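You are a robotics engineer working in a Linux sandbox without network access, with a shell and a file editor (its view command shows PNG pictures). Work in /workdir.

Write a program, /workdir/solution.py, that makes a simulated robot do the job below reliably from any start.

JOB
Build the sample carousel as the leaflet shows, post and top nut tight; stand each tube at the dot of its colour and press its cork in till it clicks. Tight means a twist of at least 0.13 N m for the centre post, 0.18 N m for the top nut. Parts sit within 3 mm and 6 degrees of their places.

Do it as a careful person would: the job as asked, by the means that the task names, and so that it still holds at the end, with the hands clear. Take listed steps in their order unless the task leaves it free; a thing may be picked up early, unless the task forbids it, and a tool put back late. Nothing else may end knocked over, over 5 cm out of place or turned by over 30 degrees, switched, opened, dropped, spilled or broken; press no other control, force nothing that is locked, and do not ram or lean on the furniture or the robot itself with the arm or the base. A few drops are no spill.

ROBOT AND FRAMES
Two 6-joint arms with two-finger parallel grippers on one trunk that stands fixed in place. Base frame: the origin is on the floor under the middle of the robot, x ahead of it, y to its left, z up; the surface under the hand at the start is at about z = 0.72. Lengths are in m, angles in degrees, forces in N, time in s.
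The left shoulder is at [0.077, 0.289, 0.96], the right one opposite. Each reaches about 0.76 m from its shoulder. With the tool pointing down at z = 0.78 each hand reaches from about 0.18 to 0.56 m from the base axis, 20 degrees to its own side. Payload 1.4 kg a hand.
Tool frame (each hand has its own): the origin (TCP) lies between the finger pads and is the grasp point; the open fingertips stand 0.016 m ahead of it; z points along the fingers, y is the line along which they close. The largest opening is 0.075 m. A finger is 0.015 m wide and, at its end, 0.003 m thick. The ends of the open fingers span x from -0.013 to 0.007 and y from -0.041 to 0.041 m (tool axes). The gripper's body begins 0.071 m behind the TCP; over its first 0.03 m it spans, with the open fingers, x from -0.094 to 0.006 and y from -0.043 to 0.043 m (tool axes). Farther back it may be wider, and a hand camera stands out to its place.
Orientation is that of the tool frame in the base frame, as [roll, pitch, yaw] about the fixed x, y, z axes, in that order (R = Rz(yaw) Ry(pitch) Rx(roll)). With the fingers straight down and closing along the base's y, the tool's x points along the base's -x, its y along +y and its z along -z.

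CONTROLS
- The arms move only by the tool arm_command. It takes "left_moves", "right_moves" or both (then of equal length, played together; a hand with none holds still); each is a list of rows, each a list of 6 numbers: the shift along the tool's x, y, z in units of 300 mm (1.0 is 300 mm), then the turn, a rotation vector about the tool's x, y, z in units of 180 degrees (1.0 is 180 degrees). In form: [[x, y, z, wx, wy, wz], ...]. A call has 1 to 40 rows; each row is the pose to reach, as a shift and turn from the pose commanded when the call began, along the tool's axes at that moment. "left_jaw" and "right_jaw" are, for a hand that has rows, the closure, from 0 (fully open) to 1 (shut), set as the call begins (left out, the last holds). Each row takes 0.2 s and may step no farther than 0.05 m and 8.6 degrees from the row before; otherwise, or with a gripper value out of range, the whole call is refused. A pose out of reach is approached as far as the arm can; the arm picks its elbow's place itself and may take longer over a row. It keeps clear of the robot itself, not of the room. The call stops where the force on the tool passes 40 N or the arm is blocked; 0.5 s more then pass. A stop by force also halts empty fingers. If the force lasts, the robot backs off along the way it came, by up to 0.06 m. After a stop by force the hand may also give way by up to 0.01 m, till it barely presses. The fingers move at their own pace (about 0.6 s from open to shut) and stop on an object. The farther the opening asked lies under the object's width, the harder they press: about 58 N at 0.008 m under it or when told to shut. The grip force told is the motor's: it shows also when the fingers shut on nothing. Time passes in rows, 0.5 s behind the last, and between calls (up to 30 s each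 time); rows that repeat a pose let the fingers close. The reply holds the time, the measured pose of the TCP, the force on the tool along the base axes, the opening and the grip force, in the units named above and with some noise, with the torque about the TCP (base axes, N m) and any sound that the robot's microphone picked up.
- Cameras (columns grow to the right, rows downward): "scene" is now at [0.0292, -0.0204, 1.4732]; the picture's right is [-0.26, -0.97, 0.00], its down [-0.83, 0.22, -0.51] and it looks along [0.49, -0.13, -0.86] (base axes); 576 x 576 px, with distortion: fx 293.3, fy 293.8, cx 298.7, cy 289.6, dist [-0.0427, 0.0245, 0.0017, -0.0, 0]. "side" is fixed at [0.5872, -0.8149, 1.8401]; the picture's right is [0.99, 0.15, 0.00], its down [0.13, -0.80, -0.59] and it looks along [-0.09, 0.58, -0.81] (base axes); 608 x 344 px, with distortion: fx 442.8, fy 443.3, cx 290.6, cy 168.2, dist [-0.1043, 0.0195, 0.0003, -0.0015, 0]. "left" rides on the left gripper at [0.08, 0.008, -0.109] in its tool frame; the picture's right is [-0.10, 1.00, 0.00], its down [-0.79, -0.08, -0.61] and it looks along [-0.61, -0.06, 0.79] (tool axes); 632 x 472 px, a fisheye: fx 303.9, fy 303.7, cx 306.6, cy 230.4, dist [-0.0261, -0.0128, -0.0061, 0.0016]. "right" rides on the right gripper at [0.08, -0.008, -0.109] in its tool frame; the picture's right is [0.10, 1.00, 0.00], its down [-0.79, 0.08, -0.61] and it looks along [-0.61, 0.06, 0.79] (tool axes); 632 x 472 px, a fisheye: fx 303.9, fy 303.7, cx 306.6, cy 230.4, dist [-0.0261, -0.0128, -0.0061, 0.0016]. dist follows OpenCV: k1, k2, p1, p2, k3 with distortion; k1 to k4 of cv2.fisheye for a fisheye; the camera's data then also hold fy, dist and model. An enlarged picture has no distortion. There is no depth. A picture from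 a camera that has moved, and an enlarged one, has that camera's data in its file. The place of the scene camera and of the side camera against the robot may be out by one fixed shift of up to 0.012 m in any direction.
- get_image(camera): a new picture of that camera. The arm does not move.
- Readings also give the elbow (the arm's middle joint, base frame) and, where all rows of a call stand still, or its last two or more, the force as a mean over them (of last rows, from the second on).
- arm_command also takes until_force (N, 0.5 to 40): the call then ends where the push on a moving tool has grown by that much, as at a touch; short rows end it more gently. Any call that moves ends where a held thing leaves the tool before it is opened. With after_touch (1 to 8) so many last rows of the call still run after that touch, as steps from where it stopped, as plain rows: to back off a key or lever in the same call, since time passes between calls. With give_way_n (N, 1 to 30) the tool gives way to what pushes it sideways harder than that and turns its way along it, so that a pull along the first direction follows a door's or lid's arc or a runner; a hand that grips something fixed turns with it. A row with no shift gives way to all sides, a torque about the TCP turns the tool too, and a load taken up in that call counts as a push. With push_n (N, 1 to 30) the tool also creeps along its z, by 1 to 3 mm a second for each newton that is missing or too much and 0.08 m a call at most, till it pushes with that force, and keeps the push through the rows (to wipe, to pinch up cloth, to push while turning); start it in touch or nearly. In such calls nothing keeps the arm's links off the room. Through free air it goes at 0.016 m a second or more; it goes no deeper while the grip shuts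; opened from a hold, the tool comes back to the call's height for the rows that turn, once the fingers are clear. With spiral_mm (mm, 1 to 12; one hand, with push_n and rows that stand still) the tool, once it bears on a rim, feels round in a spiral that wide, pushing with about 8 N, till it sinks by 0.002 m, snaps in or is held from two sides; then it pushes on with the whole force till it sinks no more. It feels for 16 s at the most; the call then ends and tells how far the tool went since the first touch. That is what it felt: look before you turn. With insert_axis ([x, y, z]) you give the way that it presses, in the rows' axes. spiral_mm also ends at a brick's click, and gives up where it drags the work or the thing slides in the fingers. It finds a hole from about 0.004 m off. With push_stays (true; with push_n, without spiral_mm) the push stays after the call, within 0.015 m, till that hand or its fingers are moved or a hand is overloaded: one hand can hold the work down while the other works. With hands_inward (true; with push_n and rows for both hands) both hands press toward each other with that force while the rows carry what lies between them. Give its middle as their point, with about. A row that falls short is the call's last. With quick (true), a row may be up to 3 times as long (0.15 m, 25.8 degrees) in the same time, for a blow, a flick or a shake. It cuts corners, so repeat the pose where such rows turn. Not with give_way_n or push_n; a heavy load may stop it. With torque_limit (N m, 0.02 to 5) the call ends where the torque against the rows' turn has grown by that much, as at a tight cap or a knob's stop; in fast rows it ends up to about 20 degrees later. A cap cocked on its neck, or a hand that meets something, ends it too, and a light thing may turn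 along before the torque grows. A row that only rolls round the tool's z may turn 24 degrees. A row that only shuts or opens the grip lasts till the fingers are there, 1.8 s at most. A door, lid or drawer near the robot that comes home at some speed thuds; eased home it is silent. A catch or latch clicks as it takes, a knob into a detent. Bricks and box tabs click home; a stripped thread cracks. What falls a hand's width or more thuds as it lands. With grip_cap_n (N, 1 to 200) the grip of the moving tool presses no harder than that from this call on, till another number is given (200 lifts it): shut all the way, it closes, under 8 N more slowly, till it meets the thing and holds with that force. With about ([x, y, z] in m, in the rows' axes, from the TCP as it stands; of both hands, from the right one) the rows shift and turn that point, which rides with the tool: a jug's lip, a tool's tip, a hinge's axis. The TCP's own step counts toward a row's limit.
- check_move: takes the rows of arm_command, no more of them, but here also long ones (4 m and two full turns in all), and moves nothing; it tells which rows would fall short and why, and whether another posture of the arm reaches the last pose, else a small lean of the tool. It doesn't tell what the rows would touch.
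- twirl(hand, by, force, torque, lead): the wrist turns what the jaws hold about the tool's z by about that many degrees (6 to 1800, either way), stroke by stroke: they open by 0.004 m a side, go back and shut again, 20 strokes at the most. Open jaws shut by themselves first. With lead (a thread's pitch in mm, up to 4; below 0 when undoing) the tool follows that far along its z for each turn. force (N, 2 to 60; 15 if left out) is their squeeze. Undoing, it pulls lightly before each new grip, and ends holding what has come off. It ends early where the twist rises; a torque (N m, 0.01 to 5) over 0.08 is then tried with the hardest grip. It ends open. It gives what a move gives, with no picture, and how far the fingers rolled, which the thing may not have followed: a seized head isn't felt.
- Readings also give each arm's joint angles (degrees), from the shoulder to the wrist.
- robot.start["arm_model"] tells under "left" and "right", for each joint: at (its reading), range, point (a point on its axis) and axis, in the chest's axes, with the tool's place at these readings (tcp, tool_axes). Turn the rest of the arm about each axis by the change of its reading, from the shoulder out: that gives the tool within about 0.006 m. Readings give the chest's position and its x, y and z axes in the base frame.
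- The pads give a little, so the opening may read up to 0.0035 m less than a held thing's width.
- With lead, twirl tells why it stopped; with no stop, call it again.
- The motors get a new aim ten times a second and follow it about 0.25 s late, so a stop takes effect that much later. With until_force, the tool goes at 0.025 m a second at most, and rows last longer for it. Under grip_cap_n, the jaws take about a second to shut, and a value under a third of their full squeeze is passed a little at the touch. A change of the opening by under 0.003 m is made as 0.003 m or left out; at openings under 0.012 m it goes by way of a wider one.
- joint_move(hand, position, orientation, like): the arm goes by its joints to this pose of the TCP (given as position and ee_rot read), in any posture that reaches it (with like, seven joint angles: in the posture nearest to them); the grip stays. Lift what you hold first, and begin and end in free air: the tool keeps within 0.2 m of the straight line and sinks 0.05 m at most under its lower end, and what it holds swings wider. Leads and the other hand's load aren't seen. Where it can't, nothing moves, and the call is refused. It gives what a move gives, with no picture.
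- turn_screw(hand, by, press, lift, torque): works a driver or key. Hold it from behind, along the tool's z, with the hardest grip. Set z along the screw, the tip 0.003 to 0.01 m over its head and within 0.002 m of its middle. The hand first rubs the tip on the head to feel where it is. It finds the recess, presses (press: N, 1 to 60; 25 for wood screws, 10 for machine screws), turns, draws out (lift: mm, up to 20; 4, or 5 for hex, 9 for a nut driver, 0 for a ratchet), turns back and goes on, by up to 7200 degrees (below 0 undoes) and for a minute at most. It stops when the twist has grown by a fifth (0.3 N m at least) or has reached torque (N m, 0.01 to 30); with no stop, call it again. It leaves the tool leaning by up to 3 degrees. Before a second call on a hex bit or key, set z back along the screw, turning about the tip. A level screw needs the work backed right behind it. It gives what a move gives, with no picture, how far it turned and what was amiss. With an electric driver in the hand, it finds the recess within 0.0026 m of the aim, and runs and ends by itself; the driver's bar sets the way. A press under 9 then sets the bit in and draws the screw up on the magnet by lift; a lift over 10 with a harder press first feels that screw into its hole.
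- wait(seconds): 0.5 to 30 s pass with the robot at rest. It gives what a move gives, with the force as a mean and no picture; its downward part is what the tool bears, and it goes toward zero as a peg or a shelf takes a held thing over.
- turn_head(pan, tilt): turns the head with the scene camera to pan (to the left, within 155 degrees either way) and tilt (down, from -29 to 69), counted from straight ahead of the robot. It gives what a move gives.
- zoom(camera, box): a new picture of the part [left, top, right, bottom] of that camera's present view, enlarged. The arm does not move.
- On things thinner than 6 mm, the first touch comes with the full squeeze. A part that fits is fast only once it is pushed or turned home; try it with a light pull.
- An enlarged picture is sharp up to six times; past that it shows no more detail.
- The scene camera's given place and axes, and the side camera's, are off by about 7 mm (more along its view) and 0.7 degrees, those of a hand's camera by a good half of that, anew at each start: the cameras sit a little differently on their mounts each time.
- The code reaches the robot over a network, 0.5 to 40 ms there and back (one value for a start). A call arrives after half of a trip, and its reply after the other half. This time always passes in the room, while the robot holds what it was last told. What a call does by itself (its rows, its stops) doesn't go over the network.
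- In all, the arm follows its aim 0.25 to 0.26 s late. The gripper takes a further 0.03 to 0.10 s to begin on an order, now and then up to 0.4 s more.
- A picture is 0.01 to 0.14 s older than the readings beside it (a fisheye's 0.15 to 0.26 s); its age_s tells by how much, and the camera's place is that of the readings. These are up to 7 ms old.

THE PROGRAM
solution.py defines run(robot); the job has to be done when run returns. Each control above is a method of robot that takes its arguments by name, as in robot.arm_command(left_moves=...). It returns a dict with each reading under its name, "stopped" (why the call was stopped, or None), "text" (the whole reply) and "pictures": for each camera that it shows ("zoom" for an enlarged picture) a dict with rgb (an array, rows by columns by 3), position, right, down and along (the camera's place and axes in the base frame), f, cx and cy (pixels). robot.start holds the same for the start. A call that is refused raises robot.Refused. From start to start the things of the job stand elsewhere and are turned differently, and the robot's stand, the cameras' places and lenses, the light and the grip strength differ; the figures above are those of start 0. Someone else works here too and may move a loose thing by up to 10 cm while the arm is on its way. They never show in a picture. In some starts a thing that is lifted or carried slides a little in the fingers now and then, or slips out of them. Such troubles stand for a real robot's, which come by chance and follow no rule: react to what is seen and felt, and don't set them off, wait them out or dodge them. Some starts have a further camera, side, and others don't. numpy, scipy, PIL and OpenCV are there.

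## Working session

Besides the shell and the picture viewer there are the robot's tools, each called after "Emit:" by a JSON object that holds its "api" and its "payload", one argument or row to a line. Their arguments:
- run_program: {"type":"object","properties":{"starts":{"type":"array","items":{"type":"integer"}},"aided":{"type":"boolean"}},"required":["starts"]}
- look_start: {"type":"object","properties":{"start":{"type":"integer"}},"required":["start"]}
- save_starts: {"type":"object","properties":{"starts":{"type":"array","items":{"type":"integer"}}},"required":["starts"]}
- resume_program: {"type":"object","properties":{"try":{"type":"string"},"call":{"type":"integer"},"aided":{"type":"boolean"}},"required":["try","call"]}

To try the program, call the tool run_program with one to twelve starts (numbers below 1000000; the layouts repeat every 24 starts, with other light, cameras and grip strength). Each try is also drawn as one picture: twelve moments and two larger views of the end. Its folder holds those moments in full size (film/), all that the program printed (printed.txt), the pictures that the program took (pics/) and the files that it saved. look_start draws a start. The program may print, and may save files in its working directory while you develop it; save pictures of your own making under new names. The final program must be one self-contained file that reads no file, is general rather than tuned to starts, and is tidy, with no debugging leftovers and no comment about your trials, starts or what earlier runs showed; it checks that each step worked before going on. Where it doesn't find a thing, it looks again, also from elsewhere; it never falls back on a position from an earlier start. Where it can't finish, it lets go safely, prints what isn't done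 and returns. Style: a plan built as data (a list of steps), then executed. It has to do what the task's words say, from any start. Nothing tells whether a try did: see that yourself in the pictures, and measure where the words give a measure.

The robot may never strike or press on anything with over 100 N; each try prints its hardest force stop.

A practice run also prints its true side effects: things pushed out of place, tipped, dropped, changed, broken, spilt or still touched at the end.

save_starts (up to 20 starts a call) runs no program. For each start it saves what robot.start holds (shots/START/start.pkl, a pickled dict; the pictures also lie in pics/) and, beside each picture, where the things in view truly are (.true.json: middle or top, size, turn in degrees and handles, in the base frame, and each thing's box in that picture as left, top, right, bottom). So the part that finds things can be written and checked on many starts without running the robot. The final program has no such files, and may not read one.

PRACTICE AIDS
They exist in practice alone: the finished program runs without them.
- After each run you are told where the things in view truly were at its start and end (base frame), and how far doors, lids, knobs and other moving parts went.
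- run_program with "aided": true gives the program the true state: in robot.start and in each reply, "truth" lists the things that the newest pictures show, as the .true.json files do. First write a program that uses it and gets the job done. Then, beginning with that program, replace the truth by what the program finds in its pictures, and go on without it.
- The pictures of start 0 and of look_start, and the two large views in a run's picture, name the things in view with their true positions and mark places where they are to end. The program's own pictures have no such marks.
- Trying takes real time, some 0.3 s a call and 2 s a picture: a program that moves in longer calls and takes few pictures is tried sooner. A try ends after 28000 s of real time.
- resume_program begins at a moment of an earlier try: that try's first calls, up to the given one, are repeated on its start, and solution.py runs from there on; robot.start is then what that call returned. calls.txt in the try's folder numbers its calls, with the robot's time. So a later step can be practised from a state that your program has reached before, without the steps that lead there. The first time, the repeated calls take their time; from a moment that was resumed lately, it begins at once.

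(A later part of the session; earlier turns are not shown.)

View /workdir/v/a.png

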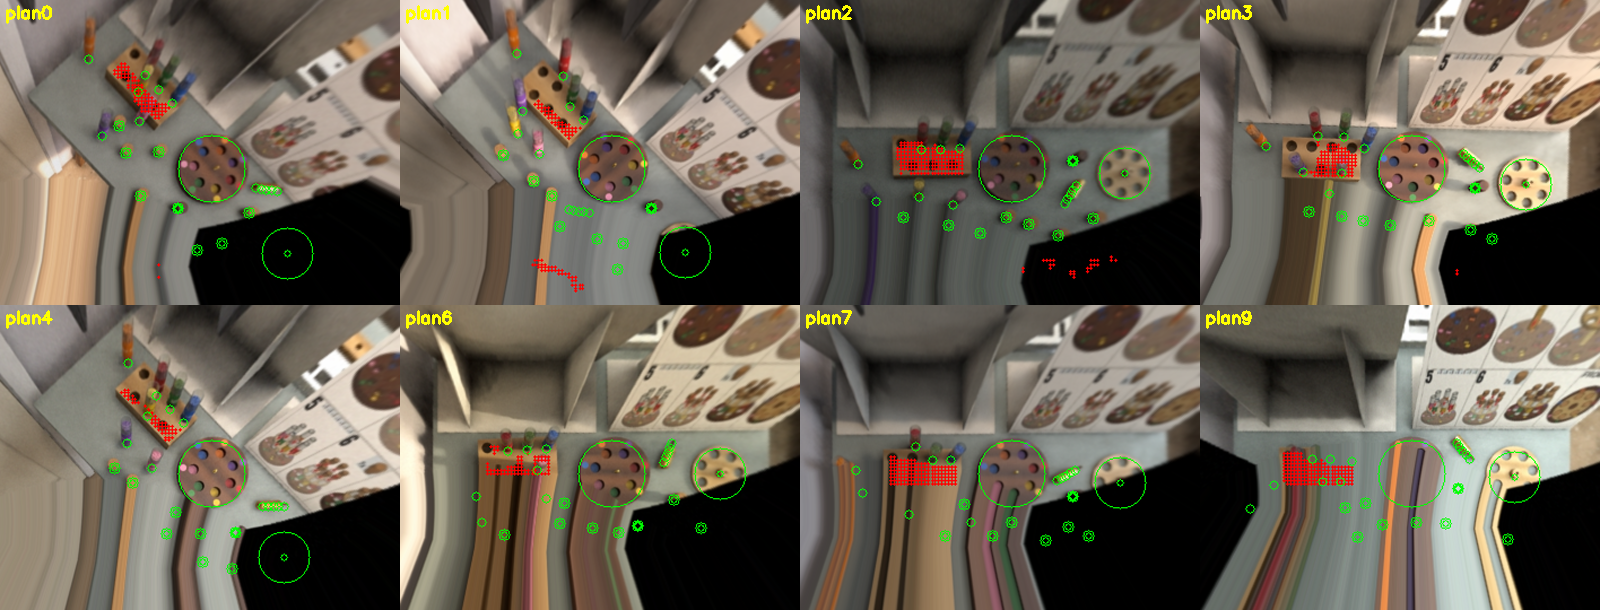

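Emit:
{"api": "run_program", "payload": {
  "starts": [15,18,10,13]
}}

```text
start 15: the program ran to its end; ended at 223 s after 173 calls; force stops 0; side effects: none; picture: runs/010_start15/film.png
truly, at the start (base frame, m): carousel base middle [0.525, -0.05, 0.736], turned -90.0 degrees; tube disc middle [0.516, -0.366, 0.729], turned -75.0 degrees; mint tube middle [0.579, 0.155, 0.771], turned -95.0 degrees; chamomile tube middle [0.41, 0.116, 0.767], turned 153.0 degrees; hibiscus tube middle [0.584, 0.204, 0.771], turned -95.0 degrees; lavender tube middle [0.55, 0.378, 0.767], turned 152.0 degrees; marigold tube middle [0.523, 0.324, 0.767], turned 87.0 degrees; cornflower tube middle [0.575, 0.105, 0.771], turned -95.0 degrees; rose tube middle [0.521, 0.135, 0.771], turned -95.0 degrees; centre post middle [0.566, -0.207, 0.758], turned -77.0 degrees; top nut middle [0.504, -0.215, 0.737], turned -99.0 degrees; cork middle [0.447, 0.237, 0.733], turned -34.0 degrees; cork middle [0.448, 0.175, 0.733], turned -71.0 degrees; cork middle [0.397, 0.042, 0.733], turned -179.0 degrees; cork middle [0.384, -0.05, 0.733], turned -154.0 degrees; cork middle [0.353, -0.129, 0.733], turned -79.0 degrees
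truly, at the end (base frame, m): carousel base middle [0.525, -0.05, 0.736], turned -90.0 degrees; tube disc middle [0.516, -0.366, 0.729], turned -75.0 degrees; mint tube middle [0.579, 0.155, 0.771], turned -95.0 degrees; chamomile tube middle [0.41, 0.116, 0.767], turned 153.0 degrees; hibiscus tube middle [0.584, 0.204, 0.771], turned -95.0 degrees; lavender tube middle [0.55, 0.378, 0.767], turned 152.0 degrees; marigold tube middle [0.523, 0.324, 0.767], turned 87.0 degrees; cornflower tube middle [0.575, 0.105, 0.771], turned -95.0 degrees; rose tube middle [0.521, 0.135, 0.771], turned -95.0 degrees; centre post middle [0.566, -0.207, 0.758], turned -77.0 degrees; top nut middle [0.504, -0.215, 0.737], turned -99.0 degrees; cork middle [0.447, 0.237, 0.733], turned -34.0 degrees; cork middle [0.448, 0.175, 0.733], turned -71.0 degrees; cork middle [0.397, 0.042, 0.733], turned -179.0 degrees; cork middle [0.384, -0.05, 0.733], turned -154.0 degrees; cork middle [0.353, -0.129, 0.733], turned -79.0 degrees
bad []

start 18: the program ran to its end; ended at 90 s after 77 calls; force stops 0; side effects: none; picture: runs/010_start18/film.png
truly, at the start (base frame, m): carousel base middle [0.477, -0.124, 0.736], turned -135.0 degrees; tube disc middle [0.27, -0.329, 0.729], turned -121.0 degrees; mint tube middle [0.696, -0.018, 0.767], turned -119.0 degrees; chamomile tube middle [0.631, 0.055, 0.771], turned -135.0 degrees; hibiscus tube middle [0.688, 0.033, 0.771], turned -135.0 degrees; lavender tube middle [0.557, 0.117, 0.767], turned -92.0 degrees; marigold tube middle [0.77, 0.154, 0.767], turned 147.0 degrees; cornflower tube middle [0.622, -0.089, 0.767], turned -148.0 degrees; rose tube middle [0.595, 0.02, 0.771], turned -135.0 degrees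; centre post middle [0.421, -0.242, 0.758], turned -140.0 degrees; top nut middle [0.35, -0.219, 0.737], turned -149.0 degrees; cork middle [0.505, 0.159, 0.733], turned 165.0 degrees; cork middle [0.501, 0.038, 0.733], turned 81.0 degrees; cork middle [0.429, 0.03, 0.733], turned -121.0 degrees; cork middle [0.381, 0.0, 0.733], turned 1.0 degrees; cork middle [0.299, -0.066, 0.733], turned -158.0 degrees
truly, at the end (base frame, m): carousel base middle [0.477, -0.124, 0.736], turned -135.0 degrees; tube disc middle [0.27, -0.329, 0.729], turned -121.0 degrees; mint tube middle [0.696, -0.018, 0.767], turned -119.0 degrees; chamomile tube middle [0.631, 0.055, 0.771], turned -135.0 degrees; hibiscus tube middle [0.688, 0.033, 0.771], turned -135.0 degrees; lavender tube middle [0.557, 0.117, 0.767], turned -92.0 degrees; marigold tube middle [0.77, 0.154, 0.767], turned 147.0 degrees; cornflower tube middle [0.622, -0.089, 0.767], turned -148.0 degrees; rose tube middle [0.595, 0.02, 0.771], turned -135.0 degrees; centre post middle [0.421, -0.242, 0.758], turned -140.0 degrees; top nut middle [0.35, -0.219, 0.737], turned -149.0 degrees; cork middle [0.505, 0.159, 0.733], turned 165.0 degrees; cork middle [0.501, 0.038, 0.733], turned 81.0 degrees; cork middle [0.429, 0.03, 0.733], turned -121.0 degrees; cork middle [0.381, 0.0, 0.733], turned 1.0 degrees; cork middle [0.299, -0.066, 0.733], turned -158.0 degrees
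EXC

start 10: the program ran to its end; ended at 37 s after 25 calls; force stops 0; side effects: none; picture: runs/010_start10/film.png
truly, at the start (base frame, m): carousel base middle [0.525, -0.05, 0.736], turned -90.0 degrees; tube disc middle [0.502, -0.351, 0.729], turned -89.0 degrees; mint tube middle [0.576, 0.162, 0.771], turned -97.0 degrees; chamomile tube middle [0.523, 0.193, 0.771], turned -97.0 degrees; hibiscus tube middle [0.581, 0.212, 0.771], turned -97.0 degrees; lavender tube middle [0.454, 0.221, 0.767], turned 130.0 degrees; marigold tube middle [0.587, 0.261, 0.771], turned -97.0 degrees; cornflower tube middle [0.593, 0.075, 0.767], turned 106.0 degrees; rose tube middle [0.517, 0.144, 0.771], turned -97.0 degrees; centre post middle [0.599, -0.179, 0.758], turned -83.0 degrees; top nut middle [0.503, -0.212, 0.737], turned 140.0 degrees; cork middle [0.359, 0.152, 0.733], turned -140.0 degrees; cork middle [0.44, 0.116, 0.733], turned 6.0 degrees; cork middle [0.367, 0.063, 0.733], turned 85.0 degrees; cork middle [0.356, -0.034, 0.733], turned -78.0 degrees; cork middle [0.389, -0.136, 0.733], turned -179.0 degrees
truly, at the end (base frame, m): carousel base middle [0.525, -0.05, 0.736], turned -90.0 degrees; tube disc middle [0.502, -0.351, 0.729], turned -89.0 degrees; mint tube middle [0.576, 0.162, 0.771], turned -97.0 degrees; chamomile tube middle [0.523, 0.193, 0.771], turned -97.0 degrees; hibiscus tube middle [0.581, 0.212, 0.771], turned -97.0 degrees; lavender tube middle [0.454, 0.221, 0.767], turned 130.0 degrees; marigold tube middle [0.587, 0.261, 0.771], turned -97.0 degrees; cornflower tube middle [0.593, 0.075, 0.767], turned 106.0 degrees; rose tube middle [0.517, 0.144, 0.771], turned -97.0 degrees; centre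 post middle [0.599, -0.179, 0.758], turned -83.0 degrees; top nut middle [0.503, -0.212, 0.737], turned 140.0 degrees; cork middle [0.359, 0.152, 0.733], turned -140.0 degrees; cork middle [0.44, 0.116, 0.733], turned 6.0 degrees; cork middle [0.367, 0.063, 0.733], turned 85.0 degrees; cork middle [0.356, -0.034, 0.733], turned -78.0 degrees; cork middle [0.389, -0.136, 0.733], turned -179.0 degrees
EXC

start 13: the program ran to its end; ended at 42 s after 33 calls; force stops 0; side effects: none; picture: runs/010_start13/film.png
truly, at the start (base frame, m): carousel base middle [0.525, -0.05, 0.736], turned -90.0 degrees; tube disc middle [0.534, -0.309, 0.729], turned -89.0 degrees; mint tube middle [0.563, 0.16, 0.771], turned -90.0 degrees; chamomile tube middle [0.436, 0.245, 0.767], turned 25.0 degrees; hibiscus tube middle [0.563, 0.21, 0.771], turned -90.0 degrees; lavender tube middle [0.518, 0.334, 0.767], turned 92.0 degrees; marigold tube middle [0.583, 0.301, 0.767], turned 155.0 degrees; cornflower tube middle [0.541, 0.072, 0.767], turned 61.0 degrees; rose tube middle [0.436, 0.136, 0.767], turned -49.0 degrees; centre post middle [0.512, -0.179, 0.731], turned -180.0 degrees; top nut middle [0.385, -0.123, 0.737], turned -54.0 degrees; cork middle [0.33, 0.119, 0.733], turned -33.0 degrees; cork middle [0.39, 0.076, 0.733], turned 59.0 degrees; cork middle [0.359, 0.004, 0.733], turned -46.0 degrees; cork middle [0.39, -0.067, 0.733], turned 101.0 degrees; cork middle [0.338, -0.055, 0.733], turned -160.0 degrees
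truly, at the end (base frame, m): carousel base middle [0.525, -0.05, 0.736], turned -90.0 degrees; tube disc middle [0.534, -0.309, 0.729], turned -89.0 degrees; mint tube middle [0.563, 0.16, 0.771], turned -90.0 degrees; chamomile tube middle [0.436, 0.245, 0.767], turned 25.0 degrees; hibiscus tube middle [0.563, 0.21, 0.771], turned -90.0 degrees; lavender tube middle [0.518, 0.334, 0.767], turned 92.0 degrees; marigold tube middle [0.583, 0.301, 0.767], turned 155.0 degrees; cornflower tube middle [0.541, 0.072, 0.767], turned 61.0 degrees; rose tube middle [0.436, 0.136, 0.767], turned -49.0 degrees; centre post middle [0.512, -0.179, 0.731], turned -180.0 degrees; top nut middle [0.385, -0.123, 0.737], turned -54.0 degrees; cork middle [0.33, 0.119, 0.733], turned -33.0 degrees; cork middle [0.39, 0.076, 0.733], turned 59.0 degrees; cork middle [0.359, 0.004, 0.733], turned -46.0 degrees; cork middle [0.39, -0.067, 0.733], turned 101.0 degrees; cork middle [0.338, -0.055, 0.733], turned -160.0 degrees
EXC
```

```bash
cd /workdir; for s in 10 13 18; do echo "== $s"; tail -n 14 runs/010_start$s/dev.log; done; echo
```

```text
== 10
left [ 35.  43.  46.  75.  84. -72.] pred [ 0.5 -0.7 -0.6  0.   0.1  0. ] miss 1.4
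  [22] fit BASE share 0.86 at [ 0.5374 -0.0593  0.7198] tilt [0.1 0.1]
left [13. 38. 70. 55. 55. -8.] pred [ 2.2  2.1 -0.2  0.1 -0.1 -0.2] miss 2.6
  [25] fit BASE share 0.89 at [ 0.5402 -0.0571  0.7192] tilt [-0. -0.]
left [ 45.  38.  71.  53. 113.  94.] pred [ 0.6 -1.2 -0.8 -0.   0.   0. ] miss 2.8
Traceback (most recent call last):
  File "solution.py", line 1229, in run
    views=calibrate(W); log['views']=[('survey',v) for v in views]; log['base']=CAL.base; log['sight']=[(a.side,b,c) for a,b,c in CAL.sightings]
  File "solution.py", line 1129, in calibrate
    world.travel(hand, lookout)
    ~~~~~~~~~~~~^^^^^^^^^^^^^^^
  File "solution.py", line 892, in travel
    raise Trouble(f"no free way for the {hand.side} hand")
<run_path>.Trouble: no free way for the left hand
== 13
left [ 34.  36.  57.  67.  81. -70.] pred [-1.1 -1.3 -0.4  0.1 -0.1  0.1] miss 1.6
  [25] fit BASE share 0.86 at [ 0.5225 -0.0477  0.7193] tilt [ 0. -0.]
left [ 33.   3. 121.  16.  85.  49.] pred [ 0.3  1.6 -0.7 -0.  -0.  -0. ] miss 1.7
  [33] fit BASE share 0.86 at [ 0.5229 -0.044   0.7149] tilt [ 0.3 -0.5]
left [ 7. -0. 90. 72. 90.  9.] pred [ 0.5 -2.1 -5.1 -0.5 -0.3 -0.1] miss 3.7
Traceback (most recent call last):
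  File "solution.py", line 1229, in run
    views=calibrate(W); log['views']=[('survey',v) for v in views]; log['base']=CAL.base; log['sight']=[(a.side,b,c) for a,b,c in CAL.sightings]
  File "solution.py", line 1129, in calibrate
    world.travel(hand, lookout)
    ~~~~~~~~~~~~^^^^^^^^^^^^^^^
  File "solution.py", line 892, in travel
    raise Trouble(f"no free way for the {hand.side} hand")
<run_path>.Trouble: no free way for the left hand
== 18
right [ 23.  29.  63.  78.  87. -20.] pred [-1.7 -0.8 -0.4 -0.1 -0.  -0.2] miss 6.9
  [73] fit BASE share 0.91 at [ 0.4696 -0.1232  0.7175] tilt [0.4 0.2]
right [ 8.  8. 92. 84. 91.  8.] pred [ 1.2  3.1 -2.5  0.4 -0.2 -0.1] miss 6.9
  [77] fit BASE share 0.88 at [ 0.4717 -0.124   0.7187] tilt [0.1 0.3]
right [ 8.  2. 88. 72. 93.  8.] pred [-0.6 -0.9 -1.3  0.3  0.2  0.1] miss 6.9
Traceback (most recent call last):
  File "solution.py", line 1229, in run
    views=calibrate(W); log['views']=[('survey',v) for v in views]; log['base']=CAL.base; log['sight']=[(a.side,b,c) for a,b,c in CAL.sightings]
  File "solution.py", line 1129, in calibrate
    world.travel(hand, lookout)
    ~~~~~~~~~~~~^^^^^^^^^^^^^^^
  File "solution.py", line 892, in travel
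    raise Trouble(f"no free way for the {hand.side} hand")
<run_path>.Trouble: no free way for the right hand
```

```bash
cd /workdir; wc -l src/*.py dev/*.py; cat src/00_head.py src/10_geometry.py src/15_view.py src/20_arm.py
```

```text
    10 src/00_head.py
   114 src/10_geometry.py
    97 src/15_view.py
   185 src/20_arm.py
   194 src/25_shapes.py
   132 src/30_calibration.py
   183 src/40_world.py
   144 src/45_survey.py
   104 src/50_looking.py
    28 dev/collect.py
   110 dev/core.py
    17 dev/data.py
    30 dev/devtools.py
    21 dev/fake.py
    52 dev/harness.py
  1163 dev/lib.py
    22 dev/t1.py
    13 dev/t10.py
    24 dev/t11.py
    23 dev/t12.py
    14 dev/t13.py
    45 dev/t14.py
    20 dev/t15.py
    16 dev/t16.py
    11 dev/t17.py
    37 dev/t2.py
    55 dev/t3.py
     9 dev/t4.py
    18 dev/t5.py
     8 dev/t6.py
    41 dev/t7.py
    13 dev/t8.py
    61 dev/vis0.py
    17 dev/x1.py
  3031 total
"""Builds the sample carousel: post, disc, top nut, seven tubes, seven corks."""

import copy
import itertools
import math
from dataclasses import dataclass, field

import cv2
import numpy as np
from scipy.spatial.transform import Rotation


# ---------------------------------------------------------------------------
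# Geometry
# ---------------------------------------------------------------------------

UP = np.array([0.0, 0.0, 1.0])


def unit(v):
    v = np.asarray(v, float)
    return v / np.maximum(np.linalg.norm(v, axis=-1, keepdims=True), 1e-12)


def length(v):
    return float(np.linalg.norm(v))


def wrap(angle, period=360.0):
    return (angle + period / 2) % period - period / 2


def heading(v):
    return math.degrees(math.atan2(v[1], v[0]))


def toward(azimuth):
    return np.array([math.cos(math.radians(azimuth)), math.sin(math.radians(azimuth)), 0.0])


def rotation(vector):
    return cv2.Rodrigues(np.asarray(vector, float))[0]


def rotvec(R):
    return Rotation.from_matrix(R).as_rotvec()


def about(axis, degrees):
    return rotation(np.asarray(axis, float) * math.radians(degrees))


def frame(R=None, p=None):
    T = np.eye(4)
    if R is not None:
        T[:3, :3] = R
    if p is not None:
        T[:3, 3] = p
    return T


def inverse(T):
    return frame(T[:3, :3].T, -T[:3, :3].T @ T[:3, 3])


def carry(T, points):
    return np.asarray(points, float) @ T[:3, :3].T + T[:3, 3]


def shifted(T, offset):
    return frame(T[:3, :3], T[:3, 3] + offset)


def turned(T, R, pivot):
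    """The pose T after a turn R about the point pivot."""
    return frame(R @ T[:3, :3], pivot + R @ (T[:3, 3] - pivot))


def nudge(twist):
    return frame(rotation(twist[3:]), twist[:3])


def twist_of(T):
    return np.r_[T[:3, 3], rotvec(T[:3, :3])]


def skew(v):
    return np.array([[0, -v[2], v[1]], [v[2], 0, -v[0]], [-v[1], v[0], 0.0]])


def adjoint(T):
    R = T[:3, :3]
    return np.block([[R, skew(T[:3, 3]) @ R], [np.zeros((3, 3)), R]])


def aligning(a, b):
    """The smallest turn that takes direction a to direction b."""
    axis = np.cross(a, b)
    return rotation(unit(axis) * math.atan2(length(axis), a @ b))


def gap(A, B):
    """Distance in metres and angle in degrees between two poses."""
    twist = twist_of(inverse(A) @ B)
    return length(twist[:3]), math.degrees(length(twist[3:]))


def tool_axes(azimuth, lean, roll=0.0):
    """Fingers down, closing level, then leaned so that their tips point toward azimuth."""
    return about(UP, azimuth) @ about([0, 1, 0], -lean) @ np.diag([-1.0, 1, -1]) @ about(UP, roll)


def ring(radius, z=0.0, count=24, centre=(0, 0, 0)):
    a = np.arange(count) * 2 * np.pi / count
    return np.c_[radius * np.cos(a), radius * np.sin(a), np.full(count, z)] + centre


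def straight(A, B, step=0.035, turn=7.0):
    """Poses along the straight way from A to B, without A."""
    distance, angle = gap(A, B)
    count = max(1, math.ceil(max(distance / step, angle / turn)))
    spin = rotvec(A[:3, :3].T @ B[:3, :3])
    return [frame(A[:3, :3] @ rotation(spin * s), A[:3, 3] + (B[:3, 3] - A[:3, 3]) * s)
            for s in np.arange(1, count + 1) / count]


# ---------------------------------------------------------------------------
# Pictures
# ---------------------------------------------------------------------------

class View:
    """A picture with its lens. `told` is the camera pose that came with it, `camera` the best estimate."""

    def __init__(self, picture, source):
        self.source = source
        self.rgb = np.ascontiguousarray(picture["rgb"], np.uint8)
        self.size = np.array(self.rgb.shape[1::-1])
        self.focal = np.array([picture["f"], picture.get("fy", picture["f"])], float)
        self.centre = np.array([picture["cx"], picture["cy"]], float)
        self.model = picture.get("model")
        self.dist = np.array(picture.get("dist", np.zeros(5)), float)
        axes = np.c_[picture["right"], picture["down"], picture["along"]]
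        self.told = frame(Rotation.from_matrix(axes).as_matrix(), picture["position"])
        self.camera = self.told
        self.read = self.tool = self.opening = self.blind = None
        self.edge_fields = {}

    def pixels(self, points):
        """Pixels of points given in the camera's frame."""
        k = self.dist
        xy = points[..., :2] / np.maximum(points[..., 2:], 1e-6)
        if self.model == "fisheye":
            off_axis = np.linalg.norm(points[..., :2], axis=-1, keepdims=True) + 1e-12
            angle = np.minimum(np.arctan2(off_axis, points[..., 2:]), 1.3)
            xy = points[..., :2] / off_axis * angle * np.polyval([k[3], k[2], k[1], k[0], 1], angle ** 2)
        elif self.model:
            xy = xy * np.polyval([k[4], k[1], k[0], 1], np.minimum((xy ** 2).sum(-1, keepdims=True), 4))
        return xy * self.focal + self.centre

    def project(self, points):
        return self.pixels(carry(inverse(self.camera), points))

    def rays(self, pixels):
        """Unit directions, in the camera's frame, through the pixels."""
        xy = ((np.asarray(pixels, float) - self.centre) / self.focal).reshape(-1, 1, 2)
        if self.model == "fisheye":
            xy = cv2.fisheye.undistortPoints(xy, np.eye(3), self.dist)
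        elif self.model:
            xy = cv2.undistortPoints(xy, np.eye(3), self.dist)
        return unit(np.c_[xy.reshape(-1, 2), np.ones(len(xy))])

    def shows(self, pixels, border=0):
        inside = ((pixels >= border) & (pixels <= self.size - 1 - border)).all(-1)
        if self.blind is not None:
            inside &= sample(self.blind, pixels) < 0.5
        return inside

    def box_around(self, points):
        """A square box in the picture around points given in the camera's frame."""
        pixels = np.clip(self.pixels(points), 0, self.size)
        low, high = pixels.min(0), pixels.max(0)
        half = np.clip((high - low).max() / 2, 55, self.size.min() / 2)
        middle = np.clip((low + high) / 2, half, self.size - half)
        return [int(round(v)) for v in np.r_[middle - half, middle + half]]

    def smooth(self, sigma=1.0):
        return cv2.GaussianBlur(self.rgb.astype(np.float32), (0, 0), sigma)

    def edges(self, sigma):
        """Per pixel, the doubled angle of the edge's normal, as a vector that is short where the edge is faint."""
        if sigma not in self.edge_fields:
            image = self.smooth(sigma)
            gx, gy = (cv2.Sobel(image, cv2.CV_32F, *order, scale=1 / 8) for order in ((1, 0), (0, 1)))
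            xx, yy, xy = (gx * gx).sum(2), (gy * gy).sum(2), (gx * gy).sum(2)
            self.edge_fields[sigma] = np.dstack([xx - yy, 2 * xy]) / (xx + yy + (3 / sigma) ** 2)[..., None]
        return self.edge_fields[sigma]


def sample(image, pixels):
    """Interpolated values of an image at an array of pixels of any shape."""
    flat = np.clip(np.reshape(pixels, (-1, 2)), -9, 9999).astype(np.float32)
    grid = np.resize(flat, (len(flat) // 1024 + 1, 1024, 2))
    values = cv2.remap(image, grid[..., 0], grid[..., 1], cv2.INTER_LINEAR, borderMode=cv2.BORDER_REPLICATE)
    return values.reshape(-1, *image.shape[2:])[:len(flat)].reshape(pixels.shape[:-1] + image.shape[2:])


def hue_saturation(rgb):
    hsv = cv2.cvtColor(np.asarray(rgb, np.float32).reshape(-1, 1, 3), cv2.COLOR_RGB2HSV).reshape(np.shape(rgb))
    return hsv[..., 0], hsv[..., 1]


def peaks(score, radius, floor):
    """Row and column of the local maxima of a map, best first."""
    score = np.asarray(score, np.float32)
    disc = cv2.getStructuringElement(cv2.MORPH_ELLIPSE, (2 * radius + 1, 2 * radius + 1))
    cells = np.argwhere((score >= cv2.dilate(score, disc)) & (score > floor))
    found = []
    for cell in cells[np.argsort(-score[tuple(cells.T)])]:
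        if all(length(cell - other) > radius for other in found):
            found.append(cell)
    return np.array(found, int).reshape(-1, 2)


# ---------------------------------------------------------------------------
# One arm: kinematics, its calibration, motion
# ---------------------------------------------------------------------------

SHOULDER_OUT, SHOULDER_UP, UPPER_ARM = 0.02, 0.0409, 0.264
FOREARM = np.array([0.245, 0.0, 0.06])
WRIST_LINK, ROLL_LINK = 0.074, 0.0353
FLANGE = frame([[0, 0, 1], [0, 1, 0], [-1, 0, 0]], [0.131, 0, -0.044])
JOINT_AXES = np.eye(3)[[2, 1, 1, 1, 2, 0]]
ELBOW_STRAIGHT = math.degrees(math.atan2(FOREARM[2], FOREARM[0]))
FULL_OPENING = 0.075
MAX_ROWS = 40


class Trouble(Exception):
    """A step did not go as planned."""


class Hand:
    """An arm with its gripper and camera.

    Poses are true poses of the fingers in the room, unless they are called `read`:
    those are what the motors report. `errors` and `eye` convert between the two.
    """

    def __init__(self, robot, side):
        start = robot.start
        model = start["arm_model"][side]
        self.robot, self.side = robot, side
        self.sign = 1 if side == "left" else -1
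        self.root = np.add(start["chest position"], model["point"][0])
        self.limits = np.delete(np.array(model["range"], float), 2, axis=0)
        self.limits[2, 0] = ELBOW_STRAIGHT
        self.reply = start
        self.lens = View(start["pictures"][side], side)
        self.mount = inverse(self.read) @ self.lens.told
        self.eye = self.mount.copy()
        self.errors = np.zeros((7, 6))
        self.still = True
        self.load = None
        self.load_pose = None

    # Kinematics

    def links(self, joints, errors=None):
        """Frames of the six links and of the tool."""
        angles = (joints - np.array([0, 0, 90, 0, 90, 0])) * [-self.sign, 1, 1, 1, self.sign, -self.sign]
        offsets = (self.root, [SHOULDER_OUT, 0, SHOULDER_UP], [0, 0, UPPER_ARM], FOREARM,
                   [WRIST_LINK, 0, 0], [ROLL_LINK, 0, 0])
        steps = [frame(about(axis, angle), offset) for axis, angle, offset in zip(JOINT_AXES, angles, offsets)]
        T, frames = np.eye(4), []
        for i, step in enumerate(steps + [FLANGE]):
            T = T @ step if errors is None else T @ step @ nudge(errors[i])
            frames.append(T)
        return frames

    def joints(self, read):
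        """Joint angles for a read pose; beyond reach the elbow comes out past straight."""
        R = read[:3, :3]
        wrist = read[:3, 3] - (FLANGE[0, 3] + ROLL_LINK) * R[:, 2] + FLANGE[2, 3] * R[:, 0] - self.root
        swing = math.atan2(wrist[1], wrist[0])
        R = rotation([0, 0, -swing]) @ R
        side = math.asin(min(1.0, max(-1.0, R[1, 2])))
        pitch = math.atan2(-R[2, 2], R[0, 2])
        out = math.hypot(wrist[0], wrist[1]) - SHOULDER_OUT - WRIST_LINK * math.cos(pitch)
        up = wrist[2] - SHOULDER_UP + WRIST_LINK * math.sin(pitch)
        span, fore = math.hypot(out, up), length(FOREARM)
        cosine = (UPPER_ARM ** 2 + span ** 2 - fore ** 2) / (2 * UPPER_ARM * span)
        upper = math.pi / 2 - math.atan2(up, out) - math.acos(min(1.0, cosine))
        lower = math.radians(ELBOW_STRAIGHT) - math.atan2(up - UPPER_ARM * math.cos(upper),
                                                          out - UPPER_ARM * math.sin(upper))
        rest = (rotation([0, pitch, 0]) @ rotation([0, 0, side])).T @ R
        joints = np.degrees([-self.sign * swing, upper, lower - upper + math.pi / 2, pitch - lower,
                             math.pi / 2 + self.sign * side, -self.sign * math.atan2(rest[2, 1], rest[1, 1])])
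        joints[2] -= 100 * max(0.0, span - UPPER_ARM - fore)
        joints[3] = wrap(joints[3])
        return joints

    def distortion(self, read):
        """The true tool frame, seen from the read one."""
        joints = self.joints(read)
        return inverse(self.links(joints)[-1]) @ self.links(joints, self.errors)[-1] @ self.mount @ inverse(self.eye)

    def to_read(self, pose):
        read = pose
        for _ in range(2):
            read = pose @ inverse(self.distortion(read))
        return read

    def slack(self, joints):
        """Degrees to the nearest joint limit; the elbow's count half, as its last ones add no reach."""
        room = np.minimum(joints - self.limits[:, 0], self.limits[:, 1] - joints)
        room[2] /= 2
        return float(room.min())

    def bearing(self, point):
        return heading(point - self.root)

    # Readings

    @property
    def read(self):
        R = Rotation.from_euler("xyz", self.reply[self.side + "_ee_rot"], degrees=True).as_matrix()
        return frame(R, self.reply[self.side + "_position"])

    @property
    def pose(self):
        return self.read @ self.distortion(self.read)

    @property
    def opening(self):
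        return self.reply[self.side + "_width"]

    @property
    def force(self):
        return np.array(self.reply.get(self.side + "_mean force", self.reply[self.side + "_force"]))

    @property
    def torque(self):
        return np.array(self.reply[self.side + "_torque"])

    # Motion

    def play(self, reads, opening=None, **options):
        """Runs through read poses. The rows start from the measured pose, which cancels the arm's sag."""
        if opening is not None:
            options[self.side + "_jaw"] = float(np.clip(1 - opening / FULL_OPENING, 0, 1))
        origin, self.still = self.read, False
        for first in range(0, len(reads), MAX_ROWS):
            batch = reads[first:first + MAX_ROWS]
            rows = [twist_of(inverse(origin) @ T) / np.repeat([0.3, np.pi], 3) for T in batch]
            self.reply = self.robot.arm_command(**{self.side + "_moves": np.round(rows, 6).tolist()}, **options)
            if self.reply["stopped"]:
                break
            origin = batch[-1]
        return self.reply["stopped"]

    def slide(self, pose, step=0.02, rest=0, **options):
        """A straight move; returns why it stopped early, if it did."""
        reads = straight(self.read, self.to_read(pose), step, step * 250)
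        return self.play(reads + reads[-1:] * rest, **options)

    def settle(self, pose, tolerance=0.0005, tries=4):
        """Small corrections until friction lets the arm rest at the pose."""
        for _ in range(tries):
            distance, angle = gap(self.pose, pose)
            if distance < tolerance and angle < tolerance * 700:
                break
            self.slide(pose)

    def jaws(self, opening, rows=4, **options):
        return self.play([self.read] * rows, opening, **options)

    def pause(self, seconds=0.5):
        self.reply = self.robot.wait(seconds=seconds)

    def come_to_rest(self):
        """Pictures are older than their readings, so the arm has to have stood still for a while."""
        for _ in range(6):
            if self.still:
                break
            before = self.read
            self.pause()
            self.still = gap(before, self.read)[0] < 0.0015

    # Pictures

    def look(self, points=None):
        """A picture of the hand's camera, enlarged on the given points of the room if there are any."""
        self.come_to_rest()
        if points is None:
            picture = self.robot.get_image(camera=self.side)["pictures"][self.side]
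        else:
            box = self.lens.box_around(carry(inverse(self.pose @ self.eye), points))
            picture = self.robot.zoom(camera=self.side, box=box)["pictures"]["zoom"]
        view = View(picture, self.side)
        view.read, view.opening = view.told @ inverse(self.mount), self.opening
        self.locate(view)
        return view

    def locate(self, view):
        view.tool = view.read @ self.distortion(view.read)
        view.camera = view.tool @ self.eye
```

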